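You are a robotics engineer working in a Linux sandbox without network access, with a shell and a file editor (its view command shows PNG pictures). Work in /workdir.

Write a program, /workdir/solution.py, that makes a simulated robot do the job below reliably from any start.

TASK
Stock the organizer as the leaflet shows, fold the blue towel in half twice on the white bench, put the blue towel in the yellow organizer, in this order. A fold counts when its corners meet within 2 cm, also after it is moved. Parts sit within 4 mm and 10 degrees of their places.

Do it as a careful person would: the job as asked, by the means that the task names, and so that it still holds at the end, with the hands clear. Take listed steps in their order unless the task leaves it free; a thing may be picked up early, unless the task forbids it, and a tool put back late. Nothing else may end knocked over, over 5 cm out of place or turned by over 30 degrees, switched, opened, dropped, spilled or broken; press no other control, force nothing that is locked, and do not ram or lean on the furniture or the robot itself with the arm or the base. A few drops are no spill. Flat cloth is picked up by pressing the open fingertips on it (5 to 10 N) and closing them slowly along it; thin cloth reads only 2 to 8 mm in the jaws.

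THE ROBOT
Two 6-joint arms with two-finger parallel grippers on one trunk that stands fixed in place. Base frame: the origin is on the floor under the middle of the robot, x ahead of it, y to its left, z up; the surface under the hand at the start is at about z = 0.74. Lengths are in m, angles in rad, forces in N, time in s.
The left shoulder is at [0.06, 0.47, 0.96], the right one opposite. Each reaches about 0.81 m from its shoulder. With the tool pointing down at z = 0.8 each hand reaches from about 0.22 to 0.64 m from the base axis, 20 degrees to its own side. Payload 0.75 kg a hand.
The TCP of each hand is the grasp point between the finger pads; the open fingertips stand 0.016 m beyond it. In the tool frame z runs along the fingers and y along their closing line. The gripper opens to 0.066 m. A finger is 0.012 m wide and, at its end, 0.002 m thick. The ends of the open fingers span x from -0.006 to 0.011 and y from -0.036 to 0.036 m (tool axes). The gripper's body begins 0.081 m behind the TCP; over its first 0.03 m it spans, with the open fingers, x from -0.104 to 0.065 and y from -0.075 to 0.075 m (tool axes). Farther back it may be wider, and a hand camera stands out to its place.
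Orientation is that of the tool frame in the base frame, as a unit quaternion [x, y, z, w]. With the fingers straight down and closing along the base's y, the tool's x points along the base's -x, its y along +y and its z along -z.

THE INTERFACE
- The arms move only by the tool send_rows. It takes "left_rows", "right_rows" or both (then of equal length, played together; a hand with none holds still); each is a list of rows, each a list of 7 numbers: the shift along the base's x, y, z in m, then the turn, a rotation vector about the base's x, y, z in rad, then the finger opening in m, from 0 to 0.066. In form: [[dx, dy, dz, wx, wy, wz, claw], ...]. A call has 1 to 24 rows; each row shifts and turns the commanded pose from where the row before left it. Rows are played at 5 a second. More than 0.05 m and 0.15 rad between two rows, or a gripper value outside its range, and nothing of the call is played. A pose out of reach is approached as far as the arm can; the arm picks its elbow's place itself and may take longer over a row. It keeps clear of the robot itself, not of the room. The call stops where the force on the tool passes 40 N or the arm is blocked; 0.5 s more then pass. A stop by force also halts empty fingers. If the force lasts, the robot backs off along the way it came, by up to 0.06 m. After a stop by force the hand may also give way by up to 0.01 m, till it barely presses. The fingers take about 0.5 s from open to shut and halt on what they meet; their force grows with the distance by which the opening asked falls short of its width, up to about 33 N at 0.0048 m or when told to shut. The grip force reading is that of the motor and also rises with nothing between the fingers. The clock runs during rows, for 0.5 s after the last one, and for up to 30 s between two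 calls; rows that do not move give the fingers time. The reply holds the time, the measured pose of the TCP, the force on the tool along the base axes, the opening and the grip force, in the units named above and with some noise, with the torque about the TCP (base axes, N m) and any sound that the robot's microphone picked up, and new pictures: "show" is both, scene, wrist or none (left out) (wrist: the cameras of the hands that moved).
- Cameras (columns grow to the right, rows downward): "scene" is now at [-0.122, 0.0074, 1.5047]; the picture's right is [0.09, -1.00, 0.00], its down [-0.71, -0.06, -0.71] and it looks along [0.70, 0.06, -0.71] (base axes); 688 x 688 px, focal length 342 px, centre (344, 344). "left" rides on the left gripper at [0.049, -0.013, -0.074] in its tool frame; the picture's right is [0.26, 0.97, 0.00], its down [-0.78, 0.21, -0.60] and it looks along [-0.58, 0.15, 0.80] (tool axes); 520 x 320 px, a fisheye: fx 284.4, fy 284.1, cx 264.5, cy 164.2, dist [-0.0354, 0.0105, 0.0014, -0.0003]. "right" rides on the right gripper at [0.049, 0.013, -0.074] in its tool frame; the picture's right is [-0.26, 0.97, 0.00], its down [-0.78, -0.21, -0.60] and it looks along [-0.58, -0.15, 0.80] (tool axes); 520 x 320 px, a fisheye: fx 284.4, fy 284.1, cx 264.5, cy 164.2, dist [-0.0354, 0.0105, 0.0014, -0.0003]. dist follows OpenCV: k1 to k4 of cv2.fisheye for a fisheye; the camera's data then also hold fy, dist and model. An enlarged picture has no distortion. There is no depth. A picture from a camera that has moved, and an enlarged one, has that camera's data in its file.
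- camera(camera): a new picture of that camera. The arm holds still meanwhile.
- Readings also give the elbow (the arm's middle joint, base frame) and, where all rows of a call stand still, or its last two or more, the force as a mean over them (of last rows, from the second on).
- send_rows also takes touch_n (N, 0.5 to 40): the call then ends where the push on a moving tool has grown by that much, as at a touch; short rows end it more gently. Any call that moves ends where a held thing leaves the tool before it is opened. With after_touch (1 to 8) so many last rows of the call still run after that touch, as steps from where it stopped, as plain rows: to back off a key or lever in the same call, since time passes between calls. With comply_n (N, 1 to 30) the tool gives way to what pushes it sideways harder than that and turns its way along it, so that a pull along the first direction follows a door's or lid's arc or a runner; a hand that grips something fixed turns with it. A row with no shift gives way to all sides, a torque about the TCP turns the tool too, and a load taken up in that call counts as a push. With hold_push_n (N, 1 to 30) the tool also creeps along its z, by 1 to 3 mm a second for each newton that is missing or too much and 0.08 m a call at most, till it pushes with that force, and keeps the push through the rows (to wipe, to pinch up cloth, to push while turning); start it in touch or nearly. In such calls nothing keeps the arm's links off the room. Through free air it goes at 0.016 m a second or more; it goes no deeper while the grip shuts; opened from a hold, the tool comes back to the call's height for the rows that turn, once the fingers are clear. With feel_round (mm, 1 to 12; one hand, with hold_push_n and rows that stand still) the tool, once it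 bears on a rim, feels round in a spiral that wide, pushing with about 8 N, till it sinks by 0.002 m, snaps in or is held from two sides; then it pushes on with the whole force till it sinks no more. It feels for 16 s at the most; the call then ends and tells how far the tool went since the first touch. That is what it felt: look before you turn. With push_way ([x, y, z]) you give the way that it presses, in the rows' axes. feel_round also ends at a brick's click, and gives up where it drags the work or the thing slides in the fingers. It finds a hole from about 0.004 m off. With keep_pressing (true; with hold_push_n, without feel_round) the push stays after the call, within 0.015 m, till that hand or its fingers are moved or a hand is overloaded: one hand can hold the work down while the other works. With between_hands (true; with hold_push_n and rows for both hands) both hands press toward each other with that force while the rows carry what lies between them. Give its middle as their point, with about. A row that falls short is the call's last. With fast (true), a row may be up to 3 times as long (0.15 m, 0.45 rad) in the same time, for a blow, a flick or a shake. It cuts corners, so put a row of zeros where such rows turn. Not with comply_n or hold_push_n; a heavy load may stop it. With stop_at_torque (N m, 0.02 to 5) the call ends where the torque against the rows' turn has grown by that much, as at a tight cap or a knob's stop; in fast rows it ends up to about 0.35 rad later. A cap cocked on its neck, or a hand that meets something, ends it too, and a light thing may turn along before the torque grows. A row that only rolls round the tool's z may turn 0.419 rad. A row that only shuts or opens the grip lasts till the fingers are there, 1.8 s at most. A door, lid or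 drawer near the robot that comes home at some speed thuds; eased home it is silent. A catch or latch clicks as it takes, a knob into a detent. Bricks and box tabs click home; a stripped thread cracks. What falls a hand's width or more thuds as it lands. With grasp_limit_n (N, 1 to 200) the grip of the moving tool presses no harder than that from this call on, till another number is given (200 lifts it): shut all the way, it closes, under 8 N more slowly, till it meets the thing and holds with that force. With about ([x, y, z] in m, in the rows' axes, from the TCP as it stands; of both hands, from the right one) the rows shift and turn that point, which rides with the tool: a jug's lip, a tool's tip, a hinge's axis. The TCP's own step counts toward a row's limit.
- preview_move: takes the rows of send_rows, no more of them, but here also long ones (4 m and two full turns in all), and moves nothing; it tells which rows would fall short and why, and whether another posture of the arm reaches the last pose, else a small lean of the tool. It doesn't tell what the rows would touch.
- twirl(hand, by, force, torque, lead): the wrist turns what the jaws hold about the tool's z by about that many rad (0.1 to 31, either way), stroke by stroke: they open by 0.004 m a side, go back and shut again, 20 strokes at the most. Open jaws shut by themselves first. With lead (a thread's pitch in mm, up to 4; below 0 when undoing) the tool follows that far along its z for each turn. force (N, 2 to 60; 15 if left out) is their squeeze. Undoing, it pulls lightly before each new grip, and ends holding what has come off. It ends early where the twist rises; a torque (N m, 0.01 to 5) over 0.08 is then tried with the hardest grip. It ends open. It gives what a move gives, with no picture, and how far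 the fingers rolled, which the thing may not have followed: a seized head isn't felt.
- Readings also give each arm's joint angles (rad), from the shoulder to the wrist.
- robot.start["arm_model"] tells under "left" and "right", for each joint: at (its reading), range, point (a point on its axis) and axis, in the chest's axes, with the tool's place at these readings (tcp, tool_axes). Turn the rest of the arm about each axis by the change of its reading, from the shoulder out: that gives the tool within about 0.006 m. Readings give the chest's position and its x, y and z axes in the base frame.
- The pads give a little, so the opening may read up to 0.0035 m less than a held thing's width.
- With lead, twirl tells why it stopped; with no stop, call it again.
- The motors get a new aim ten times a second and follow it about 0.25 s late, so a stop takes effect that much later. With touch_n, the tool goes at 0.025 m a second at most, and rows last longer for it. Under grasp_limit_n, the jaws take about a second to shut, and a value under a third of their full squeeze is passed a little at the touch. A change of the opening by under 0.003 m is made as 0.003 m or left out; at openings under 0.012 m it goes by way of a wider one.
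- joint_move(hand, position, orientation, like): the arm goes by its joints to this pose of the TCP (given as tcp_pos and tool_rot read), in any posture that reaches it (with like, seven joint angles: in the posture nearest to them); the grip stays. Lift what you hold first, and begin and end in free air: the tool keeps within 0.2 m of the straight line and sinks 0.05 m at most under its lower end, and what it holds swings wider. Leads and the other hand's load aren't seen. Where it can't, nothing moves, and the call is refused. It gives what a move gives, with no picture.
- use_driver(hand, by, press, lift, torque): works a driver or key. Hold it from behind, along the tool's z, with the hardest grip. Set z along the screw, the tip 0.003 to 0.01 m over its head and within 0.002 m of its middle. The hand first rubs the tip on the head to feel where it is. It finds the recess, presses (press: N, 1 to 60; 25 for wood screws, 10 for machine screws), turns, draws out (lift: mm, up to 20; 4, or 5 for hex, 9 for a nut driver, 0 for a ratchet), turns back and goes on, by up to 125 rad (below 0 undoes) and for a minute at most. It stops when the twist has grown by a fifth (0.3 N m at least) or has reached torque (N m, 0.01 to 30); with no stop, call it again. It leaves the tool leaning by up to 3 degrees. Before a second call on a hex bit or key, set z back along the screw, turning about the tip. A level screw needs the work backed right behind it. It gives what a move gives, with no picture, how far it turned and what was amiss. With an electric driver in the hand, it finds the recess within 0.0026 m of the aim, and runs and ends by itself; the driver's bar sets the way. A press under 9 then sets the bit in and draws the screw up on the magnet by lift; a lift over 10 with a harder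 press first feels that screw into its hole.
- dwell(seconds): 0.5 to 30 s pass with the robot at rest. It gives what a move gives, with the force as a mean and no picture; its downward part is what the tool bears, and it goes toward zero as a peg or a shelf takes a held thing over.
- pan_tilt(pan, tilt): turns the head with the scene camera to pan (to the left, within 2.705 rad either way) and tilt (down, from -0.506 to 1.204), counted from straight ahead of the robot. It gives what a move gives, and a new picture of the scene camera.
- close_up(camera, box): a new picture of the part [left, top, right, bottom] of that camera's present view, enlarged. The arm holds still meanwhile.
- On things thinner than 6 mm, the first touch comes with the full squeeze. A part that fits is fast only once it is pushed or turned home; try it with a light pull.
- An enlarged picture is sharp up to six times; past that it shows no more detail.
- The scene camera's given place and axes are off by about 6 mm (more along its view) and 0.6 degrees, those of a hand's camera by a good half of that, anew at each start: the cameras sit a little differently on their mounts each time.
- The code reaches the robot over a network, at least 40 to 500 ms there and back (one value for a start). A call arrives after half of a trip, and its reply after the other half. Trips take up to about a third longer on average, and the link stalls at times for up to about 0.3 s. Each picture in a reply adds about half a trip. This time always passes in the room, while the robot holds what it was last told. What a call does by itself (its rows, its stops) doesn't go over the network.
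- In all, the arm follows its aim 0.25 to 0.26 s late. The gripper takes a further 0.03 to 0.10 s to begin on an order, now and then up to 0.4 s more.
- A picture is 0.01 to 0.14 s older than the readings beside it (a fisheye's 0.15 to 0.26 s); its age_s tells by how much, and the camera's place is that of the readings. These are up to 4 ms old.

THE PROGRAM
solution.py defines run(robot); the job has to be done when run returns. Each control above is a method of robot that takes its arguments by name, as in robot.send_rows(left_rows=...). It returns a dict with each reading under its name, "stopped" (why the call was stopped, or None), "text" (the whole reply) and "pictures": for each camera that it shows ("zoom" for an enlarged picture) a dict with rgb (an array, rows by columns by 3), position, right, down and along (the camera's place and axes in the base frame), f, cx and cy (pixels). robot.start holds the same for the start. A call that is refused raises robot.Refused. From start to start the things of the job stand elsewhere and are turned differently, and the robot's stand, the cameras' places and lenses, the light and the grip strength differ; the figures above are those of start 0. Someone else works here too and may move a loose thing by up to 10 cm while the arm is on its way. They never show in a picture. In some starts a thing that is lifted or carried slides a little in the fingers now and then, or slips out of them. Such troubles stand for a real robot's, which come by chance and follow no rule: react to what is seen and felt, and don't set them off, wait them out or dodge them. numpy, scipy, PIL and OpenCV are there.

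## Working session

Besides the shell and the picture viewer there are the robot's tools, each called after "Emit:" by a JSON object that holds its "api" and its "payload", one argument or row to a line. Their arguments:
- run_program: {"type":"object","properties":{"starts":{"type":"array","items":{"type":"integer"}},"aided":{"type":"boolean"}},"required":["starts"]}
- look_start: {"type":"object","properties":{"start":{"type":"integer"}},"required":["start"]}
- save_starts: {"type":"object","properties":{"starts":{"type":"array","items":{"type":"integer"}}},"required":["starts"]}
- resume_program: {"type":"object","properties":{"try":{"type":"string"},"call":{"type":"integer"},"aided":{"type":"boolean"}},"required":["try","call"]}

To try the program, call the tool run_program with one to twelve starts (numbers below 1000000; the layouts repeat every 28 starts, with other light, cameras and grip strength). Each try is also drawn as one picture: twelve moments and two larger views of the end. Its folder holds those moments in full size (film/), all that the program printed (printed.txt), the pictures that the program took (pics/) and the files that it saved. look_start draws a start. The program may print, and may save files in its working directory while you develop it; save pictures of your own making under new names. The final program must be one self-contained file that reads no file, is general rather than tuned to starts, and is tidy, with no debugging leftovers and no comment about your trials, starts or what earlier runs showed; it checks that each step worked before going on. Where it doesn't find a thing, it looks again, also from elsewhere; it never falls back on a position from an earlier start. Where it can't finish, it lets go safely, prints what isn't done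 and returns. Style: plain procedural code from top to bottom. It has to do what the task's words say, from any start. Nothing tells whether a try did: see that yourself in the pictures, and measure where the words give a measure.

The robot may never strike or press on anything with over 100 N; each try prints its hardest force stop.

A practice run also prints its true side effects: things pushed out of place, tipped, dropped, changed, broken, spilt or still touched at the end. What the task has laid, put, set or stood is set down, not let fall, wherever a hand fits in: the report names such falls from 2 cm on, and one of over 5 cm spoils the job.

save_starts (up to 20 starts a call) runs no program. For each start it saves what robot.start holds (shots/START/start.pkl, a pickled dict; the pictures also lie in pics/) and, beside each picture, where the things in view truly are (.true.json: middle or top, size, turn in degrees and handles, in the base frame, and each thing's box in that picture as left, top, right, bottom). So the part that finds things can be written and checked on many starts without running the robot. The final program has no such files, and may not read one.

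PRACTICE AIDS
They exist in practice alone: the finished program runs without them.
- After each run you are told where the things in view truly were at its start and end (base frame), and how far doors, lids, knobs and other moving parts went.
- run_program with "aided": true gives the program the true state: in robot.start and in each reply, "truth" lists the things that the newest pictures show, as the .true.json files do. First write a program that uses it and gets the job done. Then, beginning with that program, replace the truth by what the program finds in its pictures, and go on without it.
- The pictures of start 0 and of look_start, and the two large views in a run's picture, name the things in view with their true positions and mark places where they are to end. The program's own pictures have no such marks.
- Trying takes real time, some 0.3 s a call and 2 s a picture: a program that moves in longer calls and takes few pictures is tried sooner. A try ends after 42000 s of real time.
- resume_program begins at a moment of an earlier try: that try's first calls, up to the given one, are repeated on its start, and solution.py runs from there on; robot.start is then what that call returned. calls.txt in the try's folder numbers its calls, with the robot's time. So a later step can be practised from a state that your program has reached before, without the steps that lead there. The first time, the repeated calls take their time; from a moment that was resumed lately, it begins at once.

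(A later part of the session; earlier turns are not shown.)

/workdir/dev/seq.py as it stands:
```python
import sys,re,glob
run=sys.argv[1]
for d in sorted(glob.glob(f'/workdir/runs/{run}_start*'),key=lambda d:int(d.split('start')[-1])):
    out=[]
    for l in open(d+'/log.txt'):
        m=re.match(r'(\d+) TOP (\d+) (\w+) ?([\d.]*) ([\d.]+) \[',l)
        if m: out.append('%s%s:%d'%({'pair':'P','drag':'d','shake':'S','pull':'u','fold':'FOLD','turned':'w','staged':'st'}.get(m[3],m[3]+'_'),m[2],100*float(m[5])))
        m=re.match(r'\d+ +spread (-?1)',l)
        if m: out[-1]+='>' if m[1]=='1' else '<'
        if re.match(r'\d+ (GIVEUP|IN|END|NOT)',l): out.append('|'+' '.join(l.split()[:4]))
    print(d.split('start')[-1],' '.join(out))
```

Emit:
{"api": "run_program", "payload": {
  "starts": [0,1,2,3,4,6,7,8,9,13,21,23],
  "aided": true
}}

```text
start 0: the program ran to its end; ended at 570 s after 268 calls; force stops 3, the hardest at 51 N; side effects: shop towel is still touched; picture: runs/085_start0/film.png
truly, at the start (base frame, m): yellow organizer middle [0.462, 0.026, 0.755], turned -81.0 degrees; brass pipe nipple middle [0.318, -0.196, 0.759], turned -177.0 degrees; brass pipe nipple middle [0.632, -0.241, 0.765], turned 127.0 degrees; brass pipe nipple middle [0.553, -0.187, 0.772], turned 106.0 degrees; brass pipe nipple middle [0.576, -0.286, 0.778], turned -31.0 degrees; brass pipe nipple middle [0.661, -0.173, 0.784], turned -54.0 degrees; brass pipe nipple middle [0.438, -0.279, 0.791], turned -87.0 degrees; black pipe nipple middle [0.552, -0.35, 0.759], turned -84.0 degrees; black pipe nipple middle [0.343, -0.355, 0.765], turned -179.0 degrees; black pipe nipple middle [0.451, -0.177, 0.772], turned -65.0 degrees; black pipe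 nipple middle [0.296, -0.277, 0.778], turned 66.0 degrees; black pipe nipple middle [0.35, -0.257, 0.784], turned 119.0 degrees; black pipe nipple middle [0.504, -0.215, 0.791], turned 176.0 degrees; blue towel middle [0.475, 0.37, 0.755], its own corners [[0.439, 0.372, 0.741], [0.402, 0.289, 0.764], [0.508, 0.244, 0.741], [0.585, 0.468, 0.741]], 36% lying open; white bench top [0.595, 0.215, 0.74], turned -90.0 degrees; yellow organizer top [0.516, 0.034, 0.744], turned -81.0 degrees
truly, at the end (base frame, m): yellow organizer middle [0.504, -0.241, 0.755], turned -81.0 degrees; brass pipe nipple middle [0.318, -0.197, 0.759], turned -180.0 degrees; brass pipe nipple middle [0.651, -0.358, 0.765], turned 127.0 degrees; brass pipe nipple middle [0.579, -0.369, 0.772], turned 107.0 degrees; brass pipe nipple middle [0.6, -0.366, 0.778], turned -3.0 degrees; brass pipe nipple middle [0.676, -0.203, 0.784], turned -29.0 degrees; brass pipe nipple middle [0.456, -0.388, 0.791], turned -92.0 degrees; black pipe nipple middle [0.556, -0.376, 0.759], turned -84.0 degrees; black pipe nipple middle [0.341, -0.358, 0.765], turned 176.0 degrees; black pipe nipple middle [0.486, -0.386, 0.772], turned -69.0 degrees; black pipe nipple middle [0.296, -0.277, 0.778], turned 66.0 degrees; black pipe nipple middle [0.374, -0.404, 0.784], turned 123.0 degrees; blue towel middle [0.405, 0.082, 0.742], its own corners [[0.576, 0.14, 0.741], [0.579, 0.143, 0.745], [0.246, 0.162, 0.743], [0.244, 0.155, 0.742]], 50% lying open; yellow organizer top [0.558, -0.232, 0.744], turned -81.0 degrees; leaflet middle [0.83, -0.048, 0.873], turned -90.0 degrees

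start 1: the program ran to its end; ended at 570 s after 266 calls; force stops 1, the hardest at 40 N; side effects: shop towel is still touched; picture: runs/085_start1/film.png
truly, at the start (base frame, m): yellow organizer middle [0.446, -0.05, 0.755], turned -85.0 degrees; brass pipe nipple middle [0.336, -0.472, 0.759], turned 51.0 degrees; brass pipe nipple middle [0.516, -0.472, 0.765], turned -138.0 degrees; brass pipe nipple middle [0.331, -0.346, 0.772], turned -148.0 degrees; brass pipe nipple middle [0.554, -0.382, 0.778], turned -109.0 degrees; brass pipe nipple middle [0.467, -0.331, 0.784], turned -79.0 degrees; brass pipe nipple middle [0.523, -0.337, 0.791], turned -104.0 degrees; black pipe nipple middle [0.323, -0.417, 0.759], turned 140.0 degrees; black pipe nipple middle [0.461, -0.405, 0.765], turned -107.0 degrees; black pipe nipple middle [0.614, -0.409, 0.772], turned -130.0 degrees; black pipe nipple middle [0.602, -0.286, 0.778], turned -171.0 degrees; black pipe nipple middle [0.404, -0.255, 0.784], turned 164.0 degrees; black pipe nipple middle [0.399, -0.379, 0.791], turned -154.0 degrees; blue towel middle [0.504, 0.28, 0.757], its own corners [[0.467, 0.289, 0.741], [0.41, 0.219, 0.771], [0.48, 0.223, 0.769], [0.613, 0.371, 0.741]], 29% lying open; white bench top [0.595, 0.115, 0.74], turned -90.0 degrees; yellow organizer top [0.501, -0.045, 0.744], turned -85.0 degrees
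truly, at the end (base frame, m): blue towel middle [0.312, 0.178, 0.947], its own corners [[0.3, 0.332, 1.085], [0.326, 0.324, 0.821], [0.323, 0.011, 0.805], [0.296, 0.023, 1.085]], 12% lying open; white bench top [0.595, 0.115, 0.74], turned -90.0 degrees

start 2: the program ran to its end; ended at 622 s after 314 calls; force stops 2, the hardest at 40 N; side effects: none; picture: runs/085_start2/film.png
truly, at the start (base frame, m): yellow organizer middle [0.496, -0.048, 0.755], turned -92.0 degrees; brass pipe nipple middle [0.428, -0.571, 0.759], turned -101.0 degrees; brass pipe nipple middle [0.574, -0.489, 0.765], turned -70.0 degrees; brass pipe nipple middle [0.501, -0.33, 0.772], turned 42.0 degrees; brass pipe nipple middle [0.412, -0.303, 0.778], turned -93.0 degrees; brass pipe nipple middle [0.498, -0.497, 0.784], turned -75.0 degrees; brass pipe nipple middle [0.469, -0.414, 0.791], turned -71.0 degrees; black pipe nipple middle [0.575, -0.31, 0.759], turned -9.0 degrees; black pipe nipple middle [0.295, -0.163, 0.765], turned -162.0 degrees; black pipe nipple middle [0.402, -0.382, 0.772], turned 151.0 degrees; black pipe nipple middle [0.494, -0.55, 0.778], turned 115.0 degrees; black pipe nipple middle [0.408, -0.444, 0.784], turned 148.0 degrees; black pipe nipple middle [0.682, -0.489, 0.791], turned -122.0 degrees; blue towel middle [0.528, 0.185, 0.757], its own corners [[0.49, 0.174, 0.741], [0.49, 0.097, 0.776], [0.531, 0.08, 0.779], [0.66, 0.287, 0.741]], 37% lying open; white bench top [0.595, 0.015, 0.74], turned -90.0 degrees; yellow organizer top [0.551, -0.05, 0.744], turned -92.0 degrees
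truly, at the end (base frame, m): yellow organizer middle [0.504, -0.237, 0.755], turned -84.0 degrees; brass pipe nipple middle [0.574, -0.489, 0.765], turned -70.0 degrees; brass pipe nipple middle [0.505, -0.376, 0.772], turned 28.0 degrees; brass pipe nipple middle [0.423, -0.384, 0.778], turned -96.0 degrees; brass pipe nipple middle [0.469, -0.414, 0.791], turned -71.0 degrees; black pipe nipple middle [0.583, -0.37, 0.759], turned -18.0 degrees; black pipe nipple middle [0.295, -0.163, 0.765], turned -162.0 degrees; black pipe nipple middle [0.4, -0.39, 0.772], turned 144.0 degrees; black pipe nipple middle [0.408, -0.444, 0.784], turned 148.0 degrees; black pipe nipple middle [0.682, -0.489, 0.791], turned -122.0 degrees; blue towel middle [0.546, -0.243, 0.748], its own corners [[0.593, -0.15, 0.747], [0.6, -0.154, 0.745], [0.59, -0.147, 0.757], [0.588, -0.149, 0.755]], 27% lying open; yellow organizer top [0.558, -0.231, 0.744], turned -84.0 degrees; leaflet middle [0.797, -0.116, 0.873], turned -91.0 degrees

start 3: the program ran to its end; ended at 569 s after 284 calls; force stops 1, the hardest at 40 N; side effects: shop towel is still touched; picture: runs/085_start3/film.png
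truly, at the start (base frame, m): yellow organizer middle [0.454, 0.026, 0.755], turned -97.0 degrees; brass pipe nipple middle [0.612, -0.342, 0.759], turned -51.0 degrees; brass pipe nipple middle [0.526, -0.206, 0.765], turned -89.0 degrees; brass pipe nipple middle [0.437, -0.463, 0.772], turned 41.0 degrees; brass pipe nipple middle [0.469, -0.266, 0.778], turned -14.0 degrees; brass pipe nipple middle [0.562, -0.349, 0.784], turned -77.0 degrees; brass pipe nipple middle [0.322, -0.283, 0.791], turned -83.0 degrees; black pipe nipple middle [0.282, -0.424, 0.759], turned -104.0 degrees; black pipe nipple middle [0.622, -0.466, 0.765], turned -30.0 degrees; black pipe nipple middle [0.497, -0.489, 0.772], turned 43.0 degrees; black pipe nipple middle [0.578, -0.289, 0.778], turned 92.0 degrees; black pipe nipple middle [0.479, -0.374, 0.784], turned -3.0 degrees; black pipe nipple middle [0.708, -0.415, 0.791], turned 74.0 degrees; blue towel middle [0.442, 0.368, 0.759], its own corners [[0.412, 0.346, 0.741], [0.407, 0.279, 0.771], [0.415, 0.29, 0.766], [0.477, 0.482, 0.741]], 27% lying open; white bench top [0.595, 0.115, 0.74], turned -90.0 degrees; yellow organizer top [0.508, 0.019, 0.744], turned -97.0 degrees
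truly, at the end (base frame, m): yellow organizer middle [0.444, -0.224, 0.755], turned -92.0 degrees; blue towel middle [0.296, 0.147, 0.993], its own corners [[0.305, 0.139, 0.845], [0.296, 0.023, 1.087], [0.297, 0.133, 0.867], [0.314, 0.305, 1.06]], 19% lying open; white bench top [0.595, 0.115, 0.74], turned -90.0 degrees; yellow organizer top [0.499, -0.225, 0.744], turned -92.0 degrees

start 4: the program ran to its end; ended at 575 s after 269 calls; force stops 2, the hardest at 42 N; side effects: none; picture: runs/085_start4/film.png
truly, at the start (base frame, m): yellow organizer middle [0.461, -0.116, 0.755], turned -77.0 degrees; brass pipe nipple middle [0.355, -0.426, 0.759], turned -150.0 degrees; brass pipe nipple middle [0.473, -0.485, 0.765], turned -69.0 degrees; brass pipe nipple middle [0.483, -0.543, 0.772], turned 27.0 degrees; brass pipe nipple middle [0.467, -0.326, 0.778], turned -135.0 degrees; brass pipe nipple middle [0.417, -0.4, 0.784], turned -84.0 degrees; brass pipe nipple middle [0.46, -0.404, 0.791], turned -114.0 degrees; black pipe nipple middle [0.606, -0.369, 0.759], turned -52.0 degrees; black pipe nipple middle [0.307, -0.377, 0.765], turned 61.0 degrees; black pipe nipple middle [0.297, -0.431, 0.772], turned -125.0 degrees; black pipe nipple middle [0.533, -0.572, 0.778], turned -158.0 degrees; black pipe nipple middle [0.301, -0.547, 0.784], turned -127.0 degrees; black pipe nipple middle [0.285, -0.485, 0.791], turned -60.0 degrees; blue towel middle [0.546, 0.248, 0.757], its own corners [[0.511, 0.255, 0.741], [0.455, 0.204, 0.759], [0.48, 0.204, 0.758], [0.665, 0.303, 0.741]], 30% lying open; white bench top [0.595, 0.015, 0.74], turned -90.0 degrees; yellow organizer top [0.515, -0.103, 0.744], turned -77.0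 degrees
truly, at the end (base frame, m): yellow organizer middle [0.475, -0.206, 0.755], turned -88.0 degrees; brass pipe nipple middle [0.355, -0.426, 0.759], turned -150.0 degrees; brass pipe nipple middle [0.473, -0.485, 0.765], turned -69.0 degrees; brass pipe nipple middle [0.483, -0.543, 0.772], turned 27.0 degrees; brass pipe nipple middle [0.467, -0.345, 0.778], turned -131.0 degrees; brass pipe nipple middle [0.417, -0.4, 0.784], turned -84.0 degrees; brass pipe nipple middle [0.46, -0.404, 0.791], turned -114.0 degrees; black pipe nipple middle [0.606, -0.369, 0.759], turned -52.0 degrees; black pipe nipple middle [0.307, -0.377, 0.765], turned 61.0 degrees; black pipe nipple middle [0.297, -0.431, 0.772], turned -125.0 degrees; black pipe nipple middle [0.533, -0.572, 0.778], turned -158.0 degrees; black pipe nipple middle [0.301, -0.547, 0.784], turned -127.0 degrees; black pipe nipple middle [0.285, -0.485, 0.791], turned -60.0 degrees; blue towel middle [0.338, 0.092, 0.753], its own corners [[0.28, 0.262, 0.763], [0.461, 0.076, 0.741], [0.424, 0.073, 0.741], [0.269, 0.055, 0.743]], 32% lying open; white bench top [0.595, 0.015, 0.74], turned -90.0 degrees

start 6: the program ran to its end; ended at 583 s after 273 calls; force stops 1, the hardest at 40 N; side effects: shop towel is still touched; picture: runs/085_start6/film.png
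truly, at the start (base frame, m): yellow organizer middle [0.545, 0.011, 0.755], turned 4.0 degrees; brass pipe nipple middle [0.48, -0.306, 0.759], turned -107.0 degrees; brass pipe nipple middle [0.571, -0.476, 0.765], turned 33.0 degrees; brass pipe nipple middle [0.42, -0.244, 0.772], turned 158.0 degrees; brass pipe nipple middle [0.664, -0.391, 0.778], turned -115.0 degrees; brass pipe nipple middle [0.544, -0.302, 0.784], turned -59.0 degrees; brass pipe nipple middle [0.573, -0.247, 0.791], turned -77.0 degrees; black pipe nipple middle [0.694, -0.209, 0.759], turned 169.0 degrees; black pipe nipple middle [0.39, -0.454, 0.765], turned 31.0 degrees; black pipe nipple middle [0.612, -0.393, 0.772], turned -93.0 degrees; black pipe nipple middle [0.657, -0.459, 0.778], turned -100.0 degrees; black pipe nipple middle [0.497, -0.37, 0.784], turned 50.0 degrees; black pipe nipple middle [0.487, -0.462, 0.791], turned -159.0 degrees; blue towel middle [0.6, 0.361, 0.758], its own corners [[0.577, 0.347, 0.741], [0.552, 0.28, 0.76], [0.653, 0.236, 0.741], [0.686, 0.464, 0.741]], 31% lying open; white bench top [0.695, 0.115, 0.74], turned -90.0 degrees; yellow organizer top [0.541, 0.066, 0.744], turned 4.0 degrees
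truly, at the end (base frame, m): yellow organizer middle [0.567, -0.224, 0.755], turned 13.0 degrees; blue towel middle [0.514, 0.079, 0.745], its own corners [[0.666, 0.15, 0.742], [0.647, 0.155, 0.745], [0.371, 0.147, 0.744], [0.361, 0.135, 0.743]], 43% lying open; white bench top [0.695, 0.115, 0.74], turned -90.0 degrees; leaflet middle [0.871, -0.233, 0.873], turned -104.0 degrees

start 7: the program ran to its end; ended at 569 s after 293 calls; force stops 3, the hardest at 40 N; side effects: shop towel is still touched; picture: runs/085_start7/film.png
truly, at the start (base frame, m): yellow organizer middle [0.514, 0.013, 0.755], turned -59.0 degrees; brass pipe nipple middle [0.39, -0.431, 0.759], turned -79.0 degrees; brass pipe nipple middle [0.627, -0.418, 0.765], turned -92.0 degrees; brass pipe nipple middle [0.658, -0.353, 0.772], turned 11.0 degrees; brass pipe nipple middle [0.317, -0.402, 0.778], turned -113.0 degrees; brass pipe nipple middle [0.546, -0.348, 0.784], turned -71.0 degrees; brass pipe nipple middle [0.603, -0.295, 0.791], turned -93.0 degrees; black pipe nipple middle [0.33, -0.281, 0.759], turned -46.0 degrees; black pipe nipple middle [0.455, -0.307, 0.765], turned 80.0 degrees; black pipe nipple middle [0.506, -0.253, 0.772], turned -53.0 degrees; black pipe nipple middle [0.413, -0.247, 0.778], turned 46.0 degrees; black pipe nipple middle [0.685, -0.255, 0.784], turned 71.0 degrees; black pipe nipple middle [0.376, -0.366, 0.791], turned -1.0 degrees; blue towel middle [0.542, 0.415, 0.759], its own corners [[0.508, 0.411, 0.741], [0.472, 0.345, 0.779], [0.486, 0.354, 0.769], [0.66, 0.499, 0.741]], 28% lying open; white bench top [0.645, 0.165, 0.74], turned -90.0 degrees; yellow organizer top [0.561, 0.041, 0.744], turned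 -59.0 degrees
truly, at the end (base frame, m): yellow organizer middle [0.573, -0.199, 0.755], turned -80.0 degrees; blue towel middle [0.473, 0.036, 0.75], its own corners [[0.461, 0.03, 0.763], [0.387, 0.032, 0.749], [0.434, 0.144, 0.742], [0.419, 0.024, 0.741]], 25% lying open; white bench top [0.645, 0.165, 0.74], turned -90.0 degrees; leaflet middle [0.853, -0.128, 0.873], turned -89.0 degrees

start 8: the program ran to its end; ended at 577 s after 262 calls; force stops 0; side effects: shop towel is still touched; picture: runs/085_start8/film.png
truly, at the start (base frame, m): yellow organizer middle [0.463, 0.069, 0.755], turned -90.0 degrees; brass pipe nipple middle [0.351, -0.344, 0.759], turned -5.0 degrees; brass pipe nipple middle [0.392, -0.268, 0.765], turned 15.0 degrees; brass pipe nipple middle [0.575, -0.324, 0.772], turned -14.0 degrees; brass pipe nipple middle [0.585, -0.185, 0.778], turned -59.0 degrees; brass pipe nipple middle [0.66, -0.266, 0.784], turned -92.0 degrees; brass pipe nipple middle [0.402, -0.135, 0.791], turned -70.0 degrees; black pipe nipple middle [0.542, -0.383, 0.759], turned -26.0 degrees; black pipe nipple middle [0.44, -0.207, 0.765], turned 59.0 degrees; black pipe nipple middle [0.319, -0.215, 0.772], turned -148.0 degrees; black pipe nipple middle [0.31, -0.29, 0.778], turned -125.0 degrees; black pipe nipple middle [0.387, -0.215, 0.784], turned 111.0 degrees; black pipe nipple middle [0.578, -0.233, 0.791], turned -139.0 degrees; blue towel middle [0.55, 0.379, 0.755], its own corners [[0.518, 0.353, 0.741], [0.513, 0.286, 0.771], [0.61, 0.261, 0.741], [0.599, 0.508, 0.741]], 34% lying open; white bench top [0.595, 0.215, 0.74], turned -90.0 degrees; yellow organizer top [0.518, 0.069, 0.744], turned -90.0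 degrees
truly, at the end (base frame, m): yellow organizer middle [0.468, -0.223, 0.755], turned -89.0 degrees; brass pipe nipple middle [0.397, -0.368, 0.765], turned 8.0 degrees; brass pipe nipple middle [0.571, -0.385, 0.772], turned -23.0 degrees; brass pipe nipple middle [0.602, -0.36, 0.778], turned -54.0 degrees; brass pipe nipple middle [0.66, -0.266, 0.784], turned -92.0 degrees; brass pipe nipple middle [0.417, -0.363, 0.791], turned -67.0 degrees; black pipe nipple middle [0.542, -0.383, 0.759], turned -26.0 degrees; black pipe nipple middle [0.441, -0.365, 0.765], turned 56.0 degrees; black pipe nipple middle [0.374, -0.366, 0.784], turned 83.0 degrees; black pipe nipple middle [0.579, -0.363, 0.791], turned -157.0 degrees; blue towel middle [0.468, 0.159, 0.743], its own corners [[0.302, 0.102, 0.747], [0.405, 0.351, 0.752], [0.465, 0.238, 0.746], [0.549, -0.01, 0.743]], 72% lying open; white bench top [0.595, 0.215, 0.74], turned -90.0 degrees; yellow organizer top [0.523, -0.222, 0.744], turned -89.0 degrees; leaflet middle [0.774, 0.016, 0.873], turned -92.0 degrees

start 9: the program ran to its end; ended at 570 s after 265 calls; force stops 2, the hardest at 40 N; side effects: shop towel is still touched; picture: runs/085_start9/film.png
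truly, at the start (base frame, m): yellow organizer middle [0.57, 0.001, 0.755], turned -18.0 degrees; brass pipe nipple middle [0.788, -0.383, 0.759], turned -65.0 degrees; brass pipe nipple middle [0.569, -0.362, 0.765], turned 12.0 degrees; brass pipe nipple middle [0.57, -0.409, 0.772], turned -169.0 degrees; brass pipe nipple middle [0.44, -0.252, 0.778], turned 138.0 degrees; brass pipe nipple middle [0.658, -0.392, 0.784], turned -126.0 degrees; brass pipe nipple middle [0.497, -0.302, 0.791], turned -124.0 degrees; black pipe nipple middle [0.505, -0.496, 0.759], turned -163.0 degrees; black pipe nipple middle [0.493, -0.236, 0.765], turned 21.0 degrees; black pipe nipple middle [0.426, -0.348, 0.772], turned -81.0 degrees; black pipe nipple middle [0.725, -0.25, 0.778], turned 43.0 degrees; black pipe nipple middle [0.658, -0.45, 0.784], turned 101.0 degrees; black pipe nipple middle [0.617, -0.306, 0.791], turned -48.0 degrees; blue towel middle [0.629, 0.343, 0.758], its own corners [[0.595, 0.339, 0.741], [0.569, 0.258, 0.757], [0.699, 0.232, 0.741], [0.683, 0.446, 0.741]], 30% lying open; white bench top [0.695, 0.115, 0.74], turned -90.0 degrees; yellow organizer top [0.588, 0.053, 0.744], turned -18.0 degrees
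truly, at the end (base frame, m): yellow organizer middle [0.526, -0.274, 0.755], turned 7.0 degrees; blue towel middle [0.393, 0.152, 0.943], its own corners [[0.384, -0.022, 1.087], [0.404, -0.008, 0.795], [0.404, 0.317, 0.805], [0.386, 0.303, 1.072]], 13% lying open; white bench top [0.695, 0.115, 0.74], turned -90.0 degrees

start 13: the program ran to its end; ended at 572 s after 248 calls; force stops 0; side effects: shop towel is still touched; picture: runs/085_start13/film.png
truly, at the start (base frame, m): yellow organizer middle [0.549, 0.05, 0.755], turned -84.0 degrees; brass pipe nipple middle [0.365, -0.392, 0.759], turned 3.0 degrees; brass pipe nipple middle [0.513, -0.13, 0.765], turned 133.0 degrees; brass pipe nipple middle [0.49, -0.4, 0.772], turned 91.0 degrees; brass pipe nipple middle [0.671, -0.443, 0.778], turned -31.0 degrees; brass pipe nipple middle [0.747, -0.384, 0.784], turned -51.0 degrees; brass pipe nipple middle [0.493, -0.27, 0.791], turned -124.0 degrees; black pipe nipple middle [0.406, -0.346, 0.759], turned -92.0 degrees; black pipe nipple middle [0.545, -0.246, 0.765], turned -73.0 degrees; black pipe nipple middle [0.44, -0.393, 0.772], turned 69.0 degrees; black pipe nipple middle [0.525, -0.454, 0.778], turned -175.0 degrees; black pipe nipple middle [0.716, -0.496, 0.784], turned 145.0 degrees; black pipe nipple middle [0.569, -0.393, 0.791], turned 28.0 degrees; blue towel middle [0.618, 0.348, 0.758], its own corners [[0.585, 0.332, 0.741], [0.546, 0.269, 0.761], [0.642, 0.233, 0.741], [0.716, 0.42, 0.741]], 31% lying open; white bench top [0.695, 0.115, 0.74], turned -90.0 degrees; yellow organizer top [0.604, 0.056, 0.744], turned -84.0 degrees
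truly, at the end (base frame, m): yellow organizer middle [0.596, -0.259, 0.755], turned -70.0 degrees; brass pipe nipple middle [0.555, -0.42, 0.765], turned 76.0 degrees; brass pipe nipple middle [0.505, -0.438, 0.772], turned 82.0 degrees; brass pipe nipple middle [0.671, -0.443, 0.778], turned -31.0 degrees; brass pipe nipple middle [0.747, -0.384, 0.784], turned -51.0 degrees; black pipe nipple middle [0.406, -0.346, 0.759], turned -92.0 degrees; black pipe nipple middle [0.602, -0.407, 0.765], turned -88.0 degrees; black pipe nipple middle [0.44, -0.393, 0.772], turned 69.0 degrees; black pipe nipple middle [0.716, -0.496, 0.784], turned 145.0 degrees; black pipe nipple middle [0.578, -0.417, 0.791], turned 27.0 degrees; blue towel middle [0.288, 0.136, 0.764], its own corners [[0.283, 0.301, 0.698], [0.297, 0.284, 0.714], [0.297, -0.029, 0.694], [0.287, -0.028, 0.694]], 7% lying open; white bench top [0.695, 0.115, 0.74], turned -90.0 degrees

start 21: the program ran to its end; ended at 569 s after 272 calls; force stops 2, the hardest at 40 N; side effects: shop towel is still touched; picture: runs/085_start21/film.png
truly, at the start (base frame, m): yellow organizer middle [0.551, 0.069, 0.755], turned -87.0 degrees; brass pipe nipple middle [0.459, -0.17, 0.759], turned 138.0 degrees; brass pipe nipple middle [0.537, -0.349, 0.765], turned 120.0 degrees; brass pipe nipple middle [0.504, -0.218, 0.772], turned 123.0 degrees; brass pipe nipple middle [0.396, -0.277, 0.778], turned 5.0 degrees; brass pipe nipple middle [0.624, -0.3, 0.784], turned -90.0 degrees; brass pipe nipple middle [0.6, -0.208, 0.791], turned -80.0 degrees; black pipe nipple middle [0.713, -0.266, 0.759], turned 172.0 degrees; black pipe nipple middle [0.656, -0.213, 0.765], turned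 -73.0 degrees; black pipe nipple middle [0.634, -0.15, 0.772], turned 49.0 degrees; black pipe nipple middle [0.603, -0.356, 0.778], turned -128.0 degrees; black pipe nipple middle [0.496, -0.281, 0.784], turned -35.0 degrees; black pipe nipple middle [0.436, -0.335, 0.791], turned 64.0 degrees; blue towel middle [0.541, 0.403, 0.767], its own corners [[0.524, 0.402, 0.741], [0.476, 0.335, 0.762], [0.484, 0.338, 0.763], [0.579, 0.498, 0.741]], 19% lying open; white bench top [0.695, 0.215, 0.74], turned -90.0 degrees; yellow organizer top [0.606, 0.073, 0.744], turned -87.0 degrees
truly, at the end (base frame, m): yellow organizer middle [0.55, -0.241, 0.755], turned -78.0 degrees; blue towel middle [0.518, 0.116, 0.743], its own corners [[0.384, 0.281, 0.747], [0.581, 0.281, 0.741], [0.607, -0.04, 0.741], [0.387, -0.049, 0.744]], 81% lying open; white bench top [0.695, 0.215, 0.74], turned -90.0 degrees; leaflet middle [0.841, -0.075, 0.873], turned -90.0 degrees

start 23: the program ran to its end; ended at 571 s after 291 calls; force stops 1, the hardest at 52 N; side effects: shop towel is still touched; picture: runs/085_start23/film.png
truly, at the start (base frame, m): yellow organizer middle [0.513, -0.088, 0.755], turned -9.0 degrees; brass pipe nipple middle [0.446, -0.528, 0.759], turned -12.0 degrees; brass pipe nipple middle [0.487, -0.492, 0.765], turned 7.0 degrees; brass pipe nipple middle [0.614, -0.506, 0.772], turned 166.0 degrees; brass pipe nipple middle [0.395, -0.448, 0.778], turned -91.0 degrees; brass pipe nipple middle [0.507, -0.45, 0.784], turned -54.0 degrees; brass pipe nipple middle [0.435, -0.374, 0.791], turned -74.0 degrees; black pipe nipple middle [0.63, -0.369, 0.759], turned -26.0 degrees; black pipe nipple middle [0.539, -0.572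, 0.765], turned 89.0 degrees; black pipe nipple middle [0.557, -0.481, 0.772], turned -109.0 degrees; black pipe nipple middle [0.474, -0.584, 0.778], turned 1.0 degrees; black pipe nipple middle [0.297, -0.368, 0.784], turned -14.0 degrees; black pipe nipple middle [0.375, -0.304, 0.791], turned -94.0 degrees; blue towel middle [0.504, 0.175, 0.758], its own corners [[0.471, 0.185, 0.741], [0.41, 0.114, 0.774], [0.471, 0.126, 0.769], [0.606, 0.26, 0.741]], 29% lying open; white bench top [0.595, 0.015, 0.74], turned -90.0 degrees; yellow organizer top [0.522, -0.033, 0.744], turned -9.0 degrees
truly, at the end (base frame, m): blue towel middle [0.44, 0.17, 0.742], its own corners [[0.288, 0.319, 0.741], [0.517, 0.339, 0.763], [0.533, 0.011, 0.749], [0.341, 0.016, 0.756]], 85% lying open; white bench top [0.595, 0.015, 0.74], turned -90.0 degrees
```

```bash
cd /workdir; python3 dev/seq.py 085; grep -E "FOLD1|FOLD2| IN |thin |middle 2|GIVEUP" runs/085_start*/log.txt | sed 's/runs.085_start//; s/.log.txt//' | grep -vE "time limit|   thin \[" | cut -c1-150
```

```text
0 d0:36 P1:64 FOLD2:99 F1_3:52 w4:51 F2_5:33 u6:33 S7:33 d8:48 d9:52 P10:53 P11:67 FOLD12:99 F1_13:51 |568 GIVEUP time limit
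1 d0:28 P1:55 P2:64 P3:78 P4:66 d5:16 d6:17 S7:40 d8:32 P9:40 P10:74 |568 GIVEUP time limit
2 d0:38 P1:52 FOLD2:99 F1_3:52 w4:51 F2_5:30 u6:30 S7:31 d8:30 d9:28 d10:30 d11:30 P12:28 FOLD13:96 F1_14:50 w15:51 F2_16:27 st17:27 T_18:27 |604 IN True MAX S19:27 |619 GIVEUP time limit
3 d0:27 d1:28 d2:73 P3:78 FOLD4:100 F1_5:52 w6:50 F2_7:31 u8:31 S9:31 d10:27 d11:31 d12:36 P13:43 P14:59 P15:33 |567 GIVEUP time limit
4 d0:30 P1:50 P2:81 FOLD3:100 P4:92 FOLD5:99 F1_6:50 w7:51 F2_8:26 st9:26 T_10:26 |470 IN True MAX S11:26 d12:19 d13:31 d14:32 |571 GIVEUP time limit
6 d0:31 P1:42 u2:82 FOLD3:95 F1_4:52 w5:51 F2_6:36 u7:36 P8:37 d9:52 P10:62 FOLD11:98 F1_12:50 w13:51 |581 GIVEUP time limit
7 d0:28 d1:59 d2:77 d3:88 P4:92 FOLD5:98 d6:36 d7:38 S8:41 d9:40 u10:47 P11:46 d12:34 P13:35 |567 GIVEUP time limit
8 d0:34 P1:51 FOLD2:95 FOLD3:91 F1_4:53 w5:51 F2_6:31 u7:31 S8:32 d9:43 d10:52 d11:53 d12:54 d13:56 P14:57 P15:73 |574 GIVEUP time limit
9 d0:30 P1:51 FOLD2:89 FOLD3:90 P4:90 P5:89 FOLD6:100 FOLD7:99 F1_8:54 P9:54 P10:80 P11:88 |568 GIVEUP time limit
13 d0:31 P1:49 FOLD2:99 FOLD3:98 P4:96 FOLD5:100 FOLD6:99 P7:98 P8:86 P9:99 FOLD10:98 |569 GIVEUP time limit
21 d0:19 P1:28 d2:28 u3:33 P4:35 u5:74 P6:73 u7:78 P8:85 u9:75 S10:82 d11:37 d12:63 P13:62 |567 GIVEUP time limit
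23 d0:30 P1:47 P2:60 d3:35 d4:38 P5:43 FOLD6:99 F1_7:52 w8:51 F2_9:35 u10:35 S11:36 P12:39 P13:88 |569 GIVEUP time limit
0:178 FOLD1 1-2[-3,3,1] 0-3[-3,1,1] True
0:222     thin 0.0022
0:233     thin 0.002
0:248    middle 2 [5, -27, 2] [9, 31, 18] [0.16, 0.72] [99] [156]
0:270 FOLD2 MAX 141 1-0[-6,-8,1] 2-3[-2,5,19] False
0:551 FOLD1 1-0[-6,2,5] 3-2[6,0,0] True
2:167 FOLD1 2-1[6,1,0] 0-3[-1,-2,2] True
2:209    middle 2 [-1, -23, 2] [11, 30, 4] [0.16, 0.72] [113] [165]
2:229 FOLD2 MAX 110 1-0[2,-7,0] 2-0[8,-59,0] 2-1[6,-52,0] False
2:488 FOLD1 1-0[-5,0,2] 2-3[-6,0,3] True
2:530    middle 2 [6, -31, 3] [11, 27, 4] [0.26, 0.72] [85] [144]
2:552 FOLD2 MAX 21 2-0[-2,0,11] 3-0[-3,-4,9] 0-1[-10,-9,2] 2-1[-12,-9,13] 3-1[-13,-13,11] 2-3[1,4,2] True
2:604 IN True MAX 17
23:340 FOLD1 1-2[-4,3,4] 0-3[-3,4,2] True
23:378     thin 0.0022
23:390     thin 0.0022
23:402    middle 2 [9, -33, 2] [13, 41, 17] [0.16, 0.72] [90] [163]
23:421 FOLD2 MAX 192 1-0[-1,-5,4] False
3:217 FOLD1 0-1[-4,2,7] 3-2[-2,-5,1] True
3:257    middle 2 [6, -32, 4] [13, 31, 3] [0.26, 0.72] [79] [142]
3:276 FOLD2 MAX 143 2-0[-4,-20,0] 0-3[0,17,1] 2-3[-4,-3,1] False
4:320 FOLD1 1-0[-6,6,4] 2-3[-4,-4,4] True
4:359     thin 0.0031
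4:373     thin 0.0032
4:388    middle 2 [11, -36, 5] [11, 33, 17] [0.26, 0.64] [82] [149]
4:410 FOLD2 MAX 28 1-0[1,-1,2] 3-0[-1,-28,0] 0-2[-12,4,3] 1-2[-11,3,5] 3-2[-13,-24,3] 1-3[2,27,2] True
4:470 IN True MAX 28
6:198 FOLD1 2-1[12,-10,0] 0-3[-2,9,2] True
6:251    middle 2 [1, -23, 6] [10, 26, 4] [0.26, 0.64] [104] [152]
6:274 FOLD2 MAX 215 1-0[-2,-4,1] False
6:515 FOLD1 1-0[-1,-1,1] 2-3[-6,2,5] True
6:555     thin 0.0021
6:569     thin 0.0021
8:222 FOLD1 1-2[-6,1,1] 0-3[-4,-2,3] True
8:263    middle 2 [4, -30, 1] [7, 25, 2] [0.16, 0.72] [111] [166]
8:284 FOLD2 MAX 134 1-0[1,-1,2] 2-3[-7,-33,21] False
9:382 FOLD1 0-1[-2,-20,2] 3-2[-57,-18,0] False
```

```bash
cd /workdir; for s in 0 2 3 4 6 8; do echo "== $s"; grep PAR runs/085_start$s/log.txt; awk '/TURNED/{f=1} f&&/(side edge|down|rubbed|closed|middle|span|STOP)/{print} /FOLD2/{f=0} /LOOK/{f=0}' runs/085_start$s/log.txt | sed 's/array//g' | cut -c1-200 | head -20; done
```

```text
== 0
7 PAR {'open1': 0.05, 'push1': 13, 'open2': 0.05, 'push2': 17}
206    side edge left [0] [385, 172]
206    side edge right [-9] [388, 16]
209     down ([1, -1, -2], [-10, -12, 5]) ([2, 3, 0], [15, -5, 4])
219     rubbed ([384, 147, 741], 0.0022, ([ 0.2,  0.4, 21.2])) ([393, 41, 743], 0.007, ([-4. , -2.5, 22.4]))
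225     rubbed ([389, 150, 742], 0.053, ([ 5.9, -2.3, 16.5]))
230     rubbed ([377, 148, 741], 0.002, ([ 0.4, -7.2, 31.8]))
237     rubbed ([386, 153, 742], 0.0532, ([ 9.1, -5. , 19.1]))
240   STOP row 6 (left hand): the force on the tool passed its limit at 51 N (the  [2.9, -3.0, 3.3] [-2.8, -1.4, 1.9]
244   STOP row 9 (left hand): the force on the tool passed its limit at 40 N (the  [0.5, -0.7, 3.6] [0.0, -1.2, -0.7]
246     rubbed ([385, 149, 742], 0.002, ([-0.6,  0.6, 30.3]))
248     closed ('left', 0.002, 'c1[-128,2,0]') ('right', 0.0027, 'c1[-135,99,-16]')
248    middle 2 [5, -27, 2] [9, 31, 18] [0.16, 0.72] [99] [156]
253     span [118] [123] 0.002
== 2
7 PAR {'open1': 0.05, 'push1': 13, 'open2': 0.05, 'push2': 23}
193    side edge left [0] [386, 169]
193    side edge right [0] [386, 4]
196     down ([1, -1, -1], [-10, -11, 0]) ([3, 2, 1], [19, -8, -8])
206     rubbed ([383, 145, 741], 0.0055, ([-3.2,  0.8, 29.7])) ([394, 32, 744], 0.0081, ([-8.7, -9.4, 32.8]))
209     closed ('left', 0.0021, 'c3[-126,6,-1]') ('right', 0.0057, 'c1[116,139,-2]')
209    middle 2 [-1, -23, 2] [11, 30, 4] [0.16, 0.72] [113] [165]
213     span [144] [132] 0.0021
515    side edge left [0] [422, 147]
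515    side edge right [0] [411, 3]
518     down ([3, -5, -1], [-15, -3, 8]) ([2, 0, 0], [10, -10, -4])
527     rubbed ([425, 117, 741], 0.0074, ([-7.3,  5.8, 29.9])) ([417, 25, 743], 0.0078, ([-9.2, -9.4, 31.7]))
529   STOP row 1 (right hand): the force on the tool passed its limit at 40 N (the [2.5, -1.7, 4.2] [-3.4, -2.3, 2.3]
530     closed ('left', 0.0062, 'c3[-145,20,5]') ('right', 0.0032, 'c3[-139,106,4]')
530    middle 2 [6, -31, 3] [11, 27, 4] [0.26, 0.72] [85] [144]
535     span [110] [111] 0.0062
585     down ([2, 3, 3], [14, -17, 0])
589     closed ('right', 0.0038, 'c1[46,145,-6]')
== 3
6 PAR {'open1': 0.05, 'push1': 13, 'open2': 0.058, 'push2': 23}
243    side edge left [0] [414, 146]
243    side edge right [-2] [407, 4]
245     down ([1, -2, 1], [-11, -11, 2]) ([3, 4, 0], [20, -3, -6])
255     rubbed ([414, 117, 744], 0.008, ([-6.5,  4.6, 29.9])) ([415, 32, 743], 0.0028, ([-9.1, -8.7, 32.7]))
257     closed ('left', 0.0054, 'c0[-140,26,1]') ('right', 0.0028, 'c0[-140,105,2]')
257    middle 2 [6, -32, 4] [13, 31, 3] [0.26, 0.72] [79] [142]
261     span [122] [109] 0.0023
== 4
8 PAR {'open1': 0.05, 'push1': 13, 'open2': 0.05, 'push2': 17}
348    side edge left [2] [406, 154]
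348    side edge right [2] [415, 5]
351     down ([2, -2, 1], [-7, -6, 3]) ([2, 4, 0], [11, -6, 0])
357     rubbed ([406, 129, 743], 0.0031, ([-3. ,  3.5, 23.1])) ([418, 32, 743], 0.0022, ([-7.1, -7.7, 21.5]))
363     rubbed ([409, 131, 744], 0.0534, ([ 6.8, -2.8, 16.4]))
368   STOP row 11 (left hand): the held thing left the tool; the commanded pose is [1.3, -1.2, 3.4] [-7.2, -6.9, 2.9]
370     rubbed ([406, 127, 744], 0.0033, ([-1. ,  3. , 27.4]))
377     rubbed ([414, 126, 746], 0.0524, ([13. , -6.3, 18.7]))
380   STOP row 6 (left hand): the force on the tool passed its limit at 42 N (the  [0.7, 0.1, 2.9] [-5.1, -4.2, 0.8]
384   STOP row 9 (left hand): the force on the tool passed its limit at 40 N (the  [0.0, 0.3, 4.3] [-2.7, -1.2, -0.2]
386     rubbed ([412, 122, 744], 0.0038, ([-0.1,  2.1, 20.4]))
388     closed ('left', 0.0037, 'c2[118,60,-3]') ('right', 0.002, 'c3[127,116,-16]')
388    middle 2 [11, -36, 5] [11, 33, 17] [0.26, 0.64] [82] [149]
393     span [105] [116] 0.0036
445     down ([-1, 7, 3], [8, -17, 11])
449     closed ('right', 0.0035, 'c2[51,131,-4]')
== 6
7 PAR {'open1': 0.05, 'push1': 13, 'open2': 0.058, 'push2': 17}
230    side edge left [-1] [486, 171]
230    side edge right [-10] [479, 19]
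233     down ([2, -2, 2], [-11, -5, 2]) ([4, 5, 0], [10, -8, 0])
248     rubbed ([487, 146, 745], 0.0044, ([ 4.5, -2.6, 20.8])) ([488, 46, 743], 0.0067, ([-4. , -4.2, 21.2]))
251     closed ('left', 0.0027, 'c1[-125,22,-4]') ('right', 0.0021, 'c2[-136,116,-3]')
251    middle 2 [1, -23, 6] [10, 26, 4] [0.26, 0.64] [104] [152]
256     span [117] [119] 0.0025
544    side edge left [0] [507, 158]
544    side edge right [2] [496, 11]
547     down ([4, -3, 3], [-11, -13, -2]) ([5, 1, 0], [10, -7, 0])
553     rubbed ([509, 130, 745], 0.0021, ([-6.3,  2.9, 20.7])) ([508, 32, 743], 0.0036, ([-2.1, -1.7, 19.1]))
559     rubbed ([513, 131, 746], 0.0607, ([ 5.7, -1.7, 17.9]))
564   STOP row 11 (left hand): the held thing left the tool; the commanded pose is [-6.2, 3.6, 2.7] [10.0, 8.4, 1.2]
567     rubbed ([506, 125, 745], 0.0021, ([-12.2,   7.7,  29.3]))
574     rubbed ([514, 124, 749], 0.0609, ([ 9. , -3.9, 19.3]))
579     rubbed ([505, 121, 745], 0.0021, ([-8.2,  4.7, 39.4]))
== 8
7 PAR {'open1': 0.05, 'push1': 13, 'open2': 0.058, 'push2': 23}
249    side edge left [1] [387, 171]
249    side edge right [1] [387, 5]
252     down ([1, -2, -2], [-2, -5, -5]) ([0, 1, -1], [12, -7, 0])
261     rubbed ([389, 141, 741], 0.0086, ([-1.3, -1.3, 29.1])) ([389, 29, 741], 0.0068, ([-9. , -8.4, 30.9]))
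263     closed ('left', 0.0062, 'c2[-119,22,0]') ('right', 0.0036, 'c2[-122,133,-1]')
263    middle 2 [4, -30, 1] [7, 25, 2] [0.16, 0.72] [111] [166]
268     span [134] [133] 0.0021
```

```bash
cd /workdir; python3 dev/mm.py 085 4 420 2:pinched_s:1 2:pinched_l:0 2:hang_s:1 2:landed_s:1 3:pinched_s:1 3:pinched_l:0 3:hang_s:1 3:landed_s:1 8:pinched_s:1 8:pinched_l:0 8:hang_s:1 8:landed_s:1 0:pinched_s:1 0:thin_l:0 0:hang_s:1 0:landed_s:1
```

```text
(no output)
```

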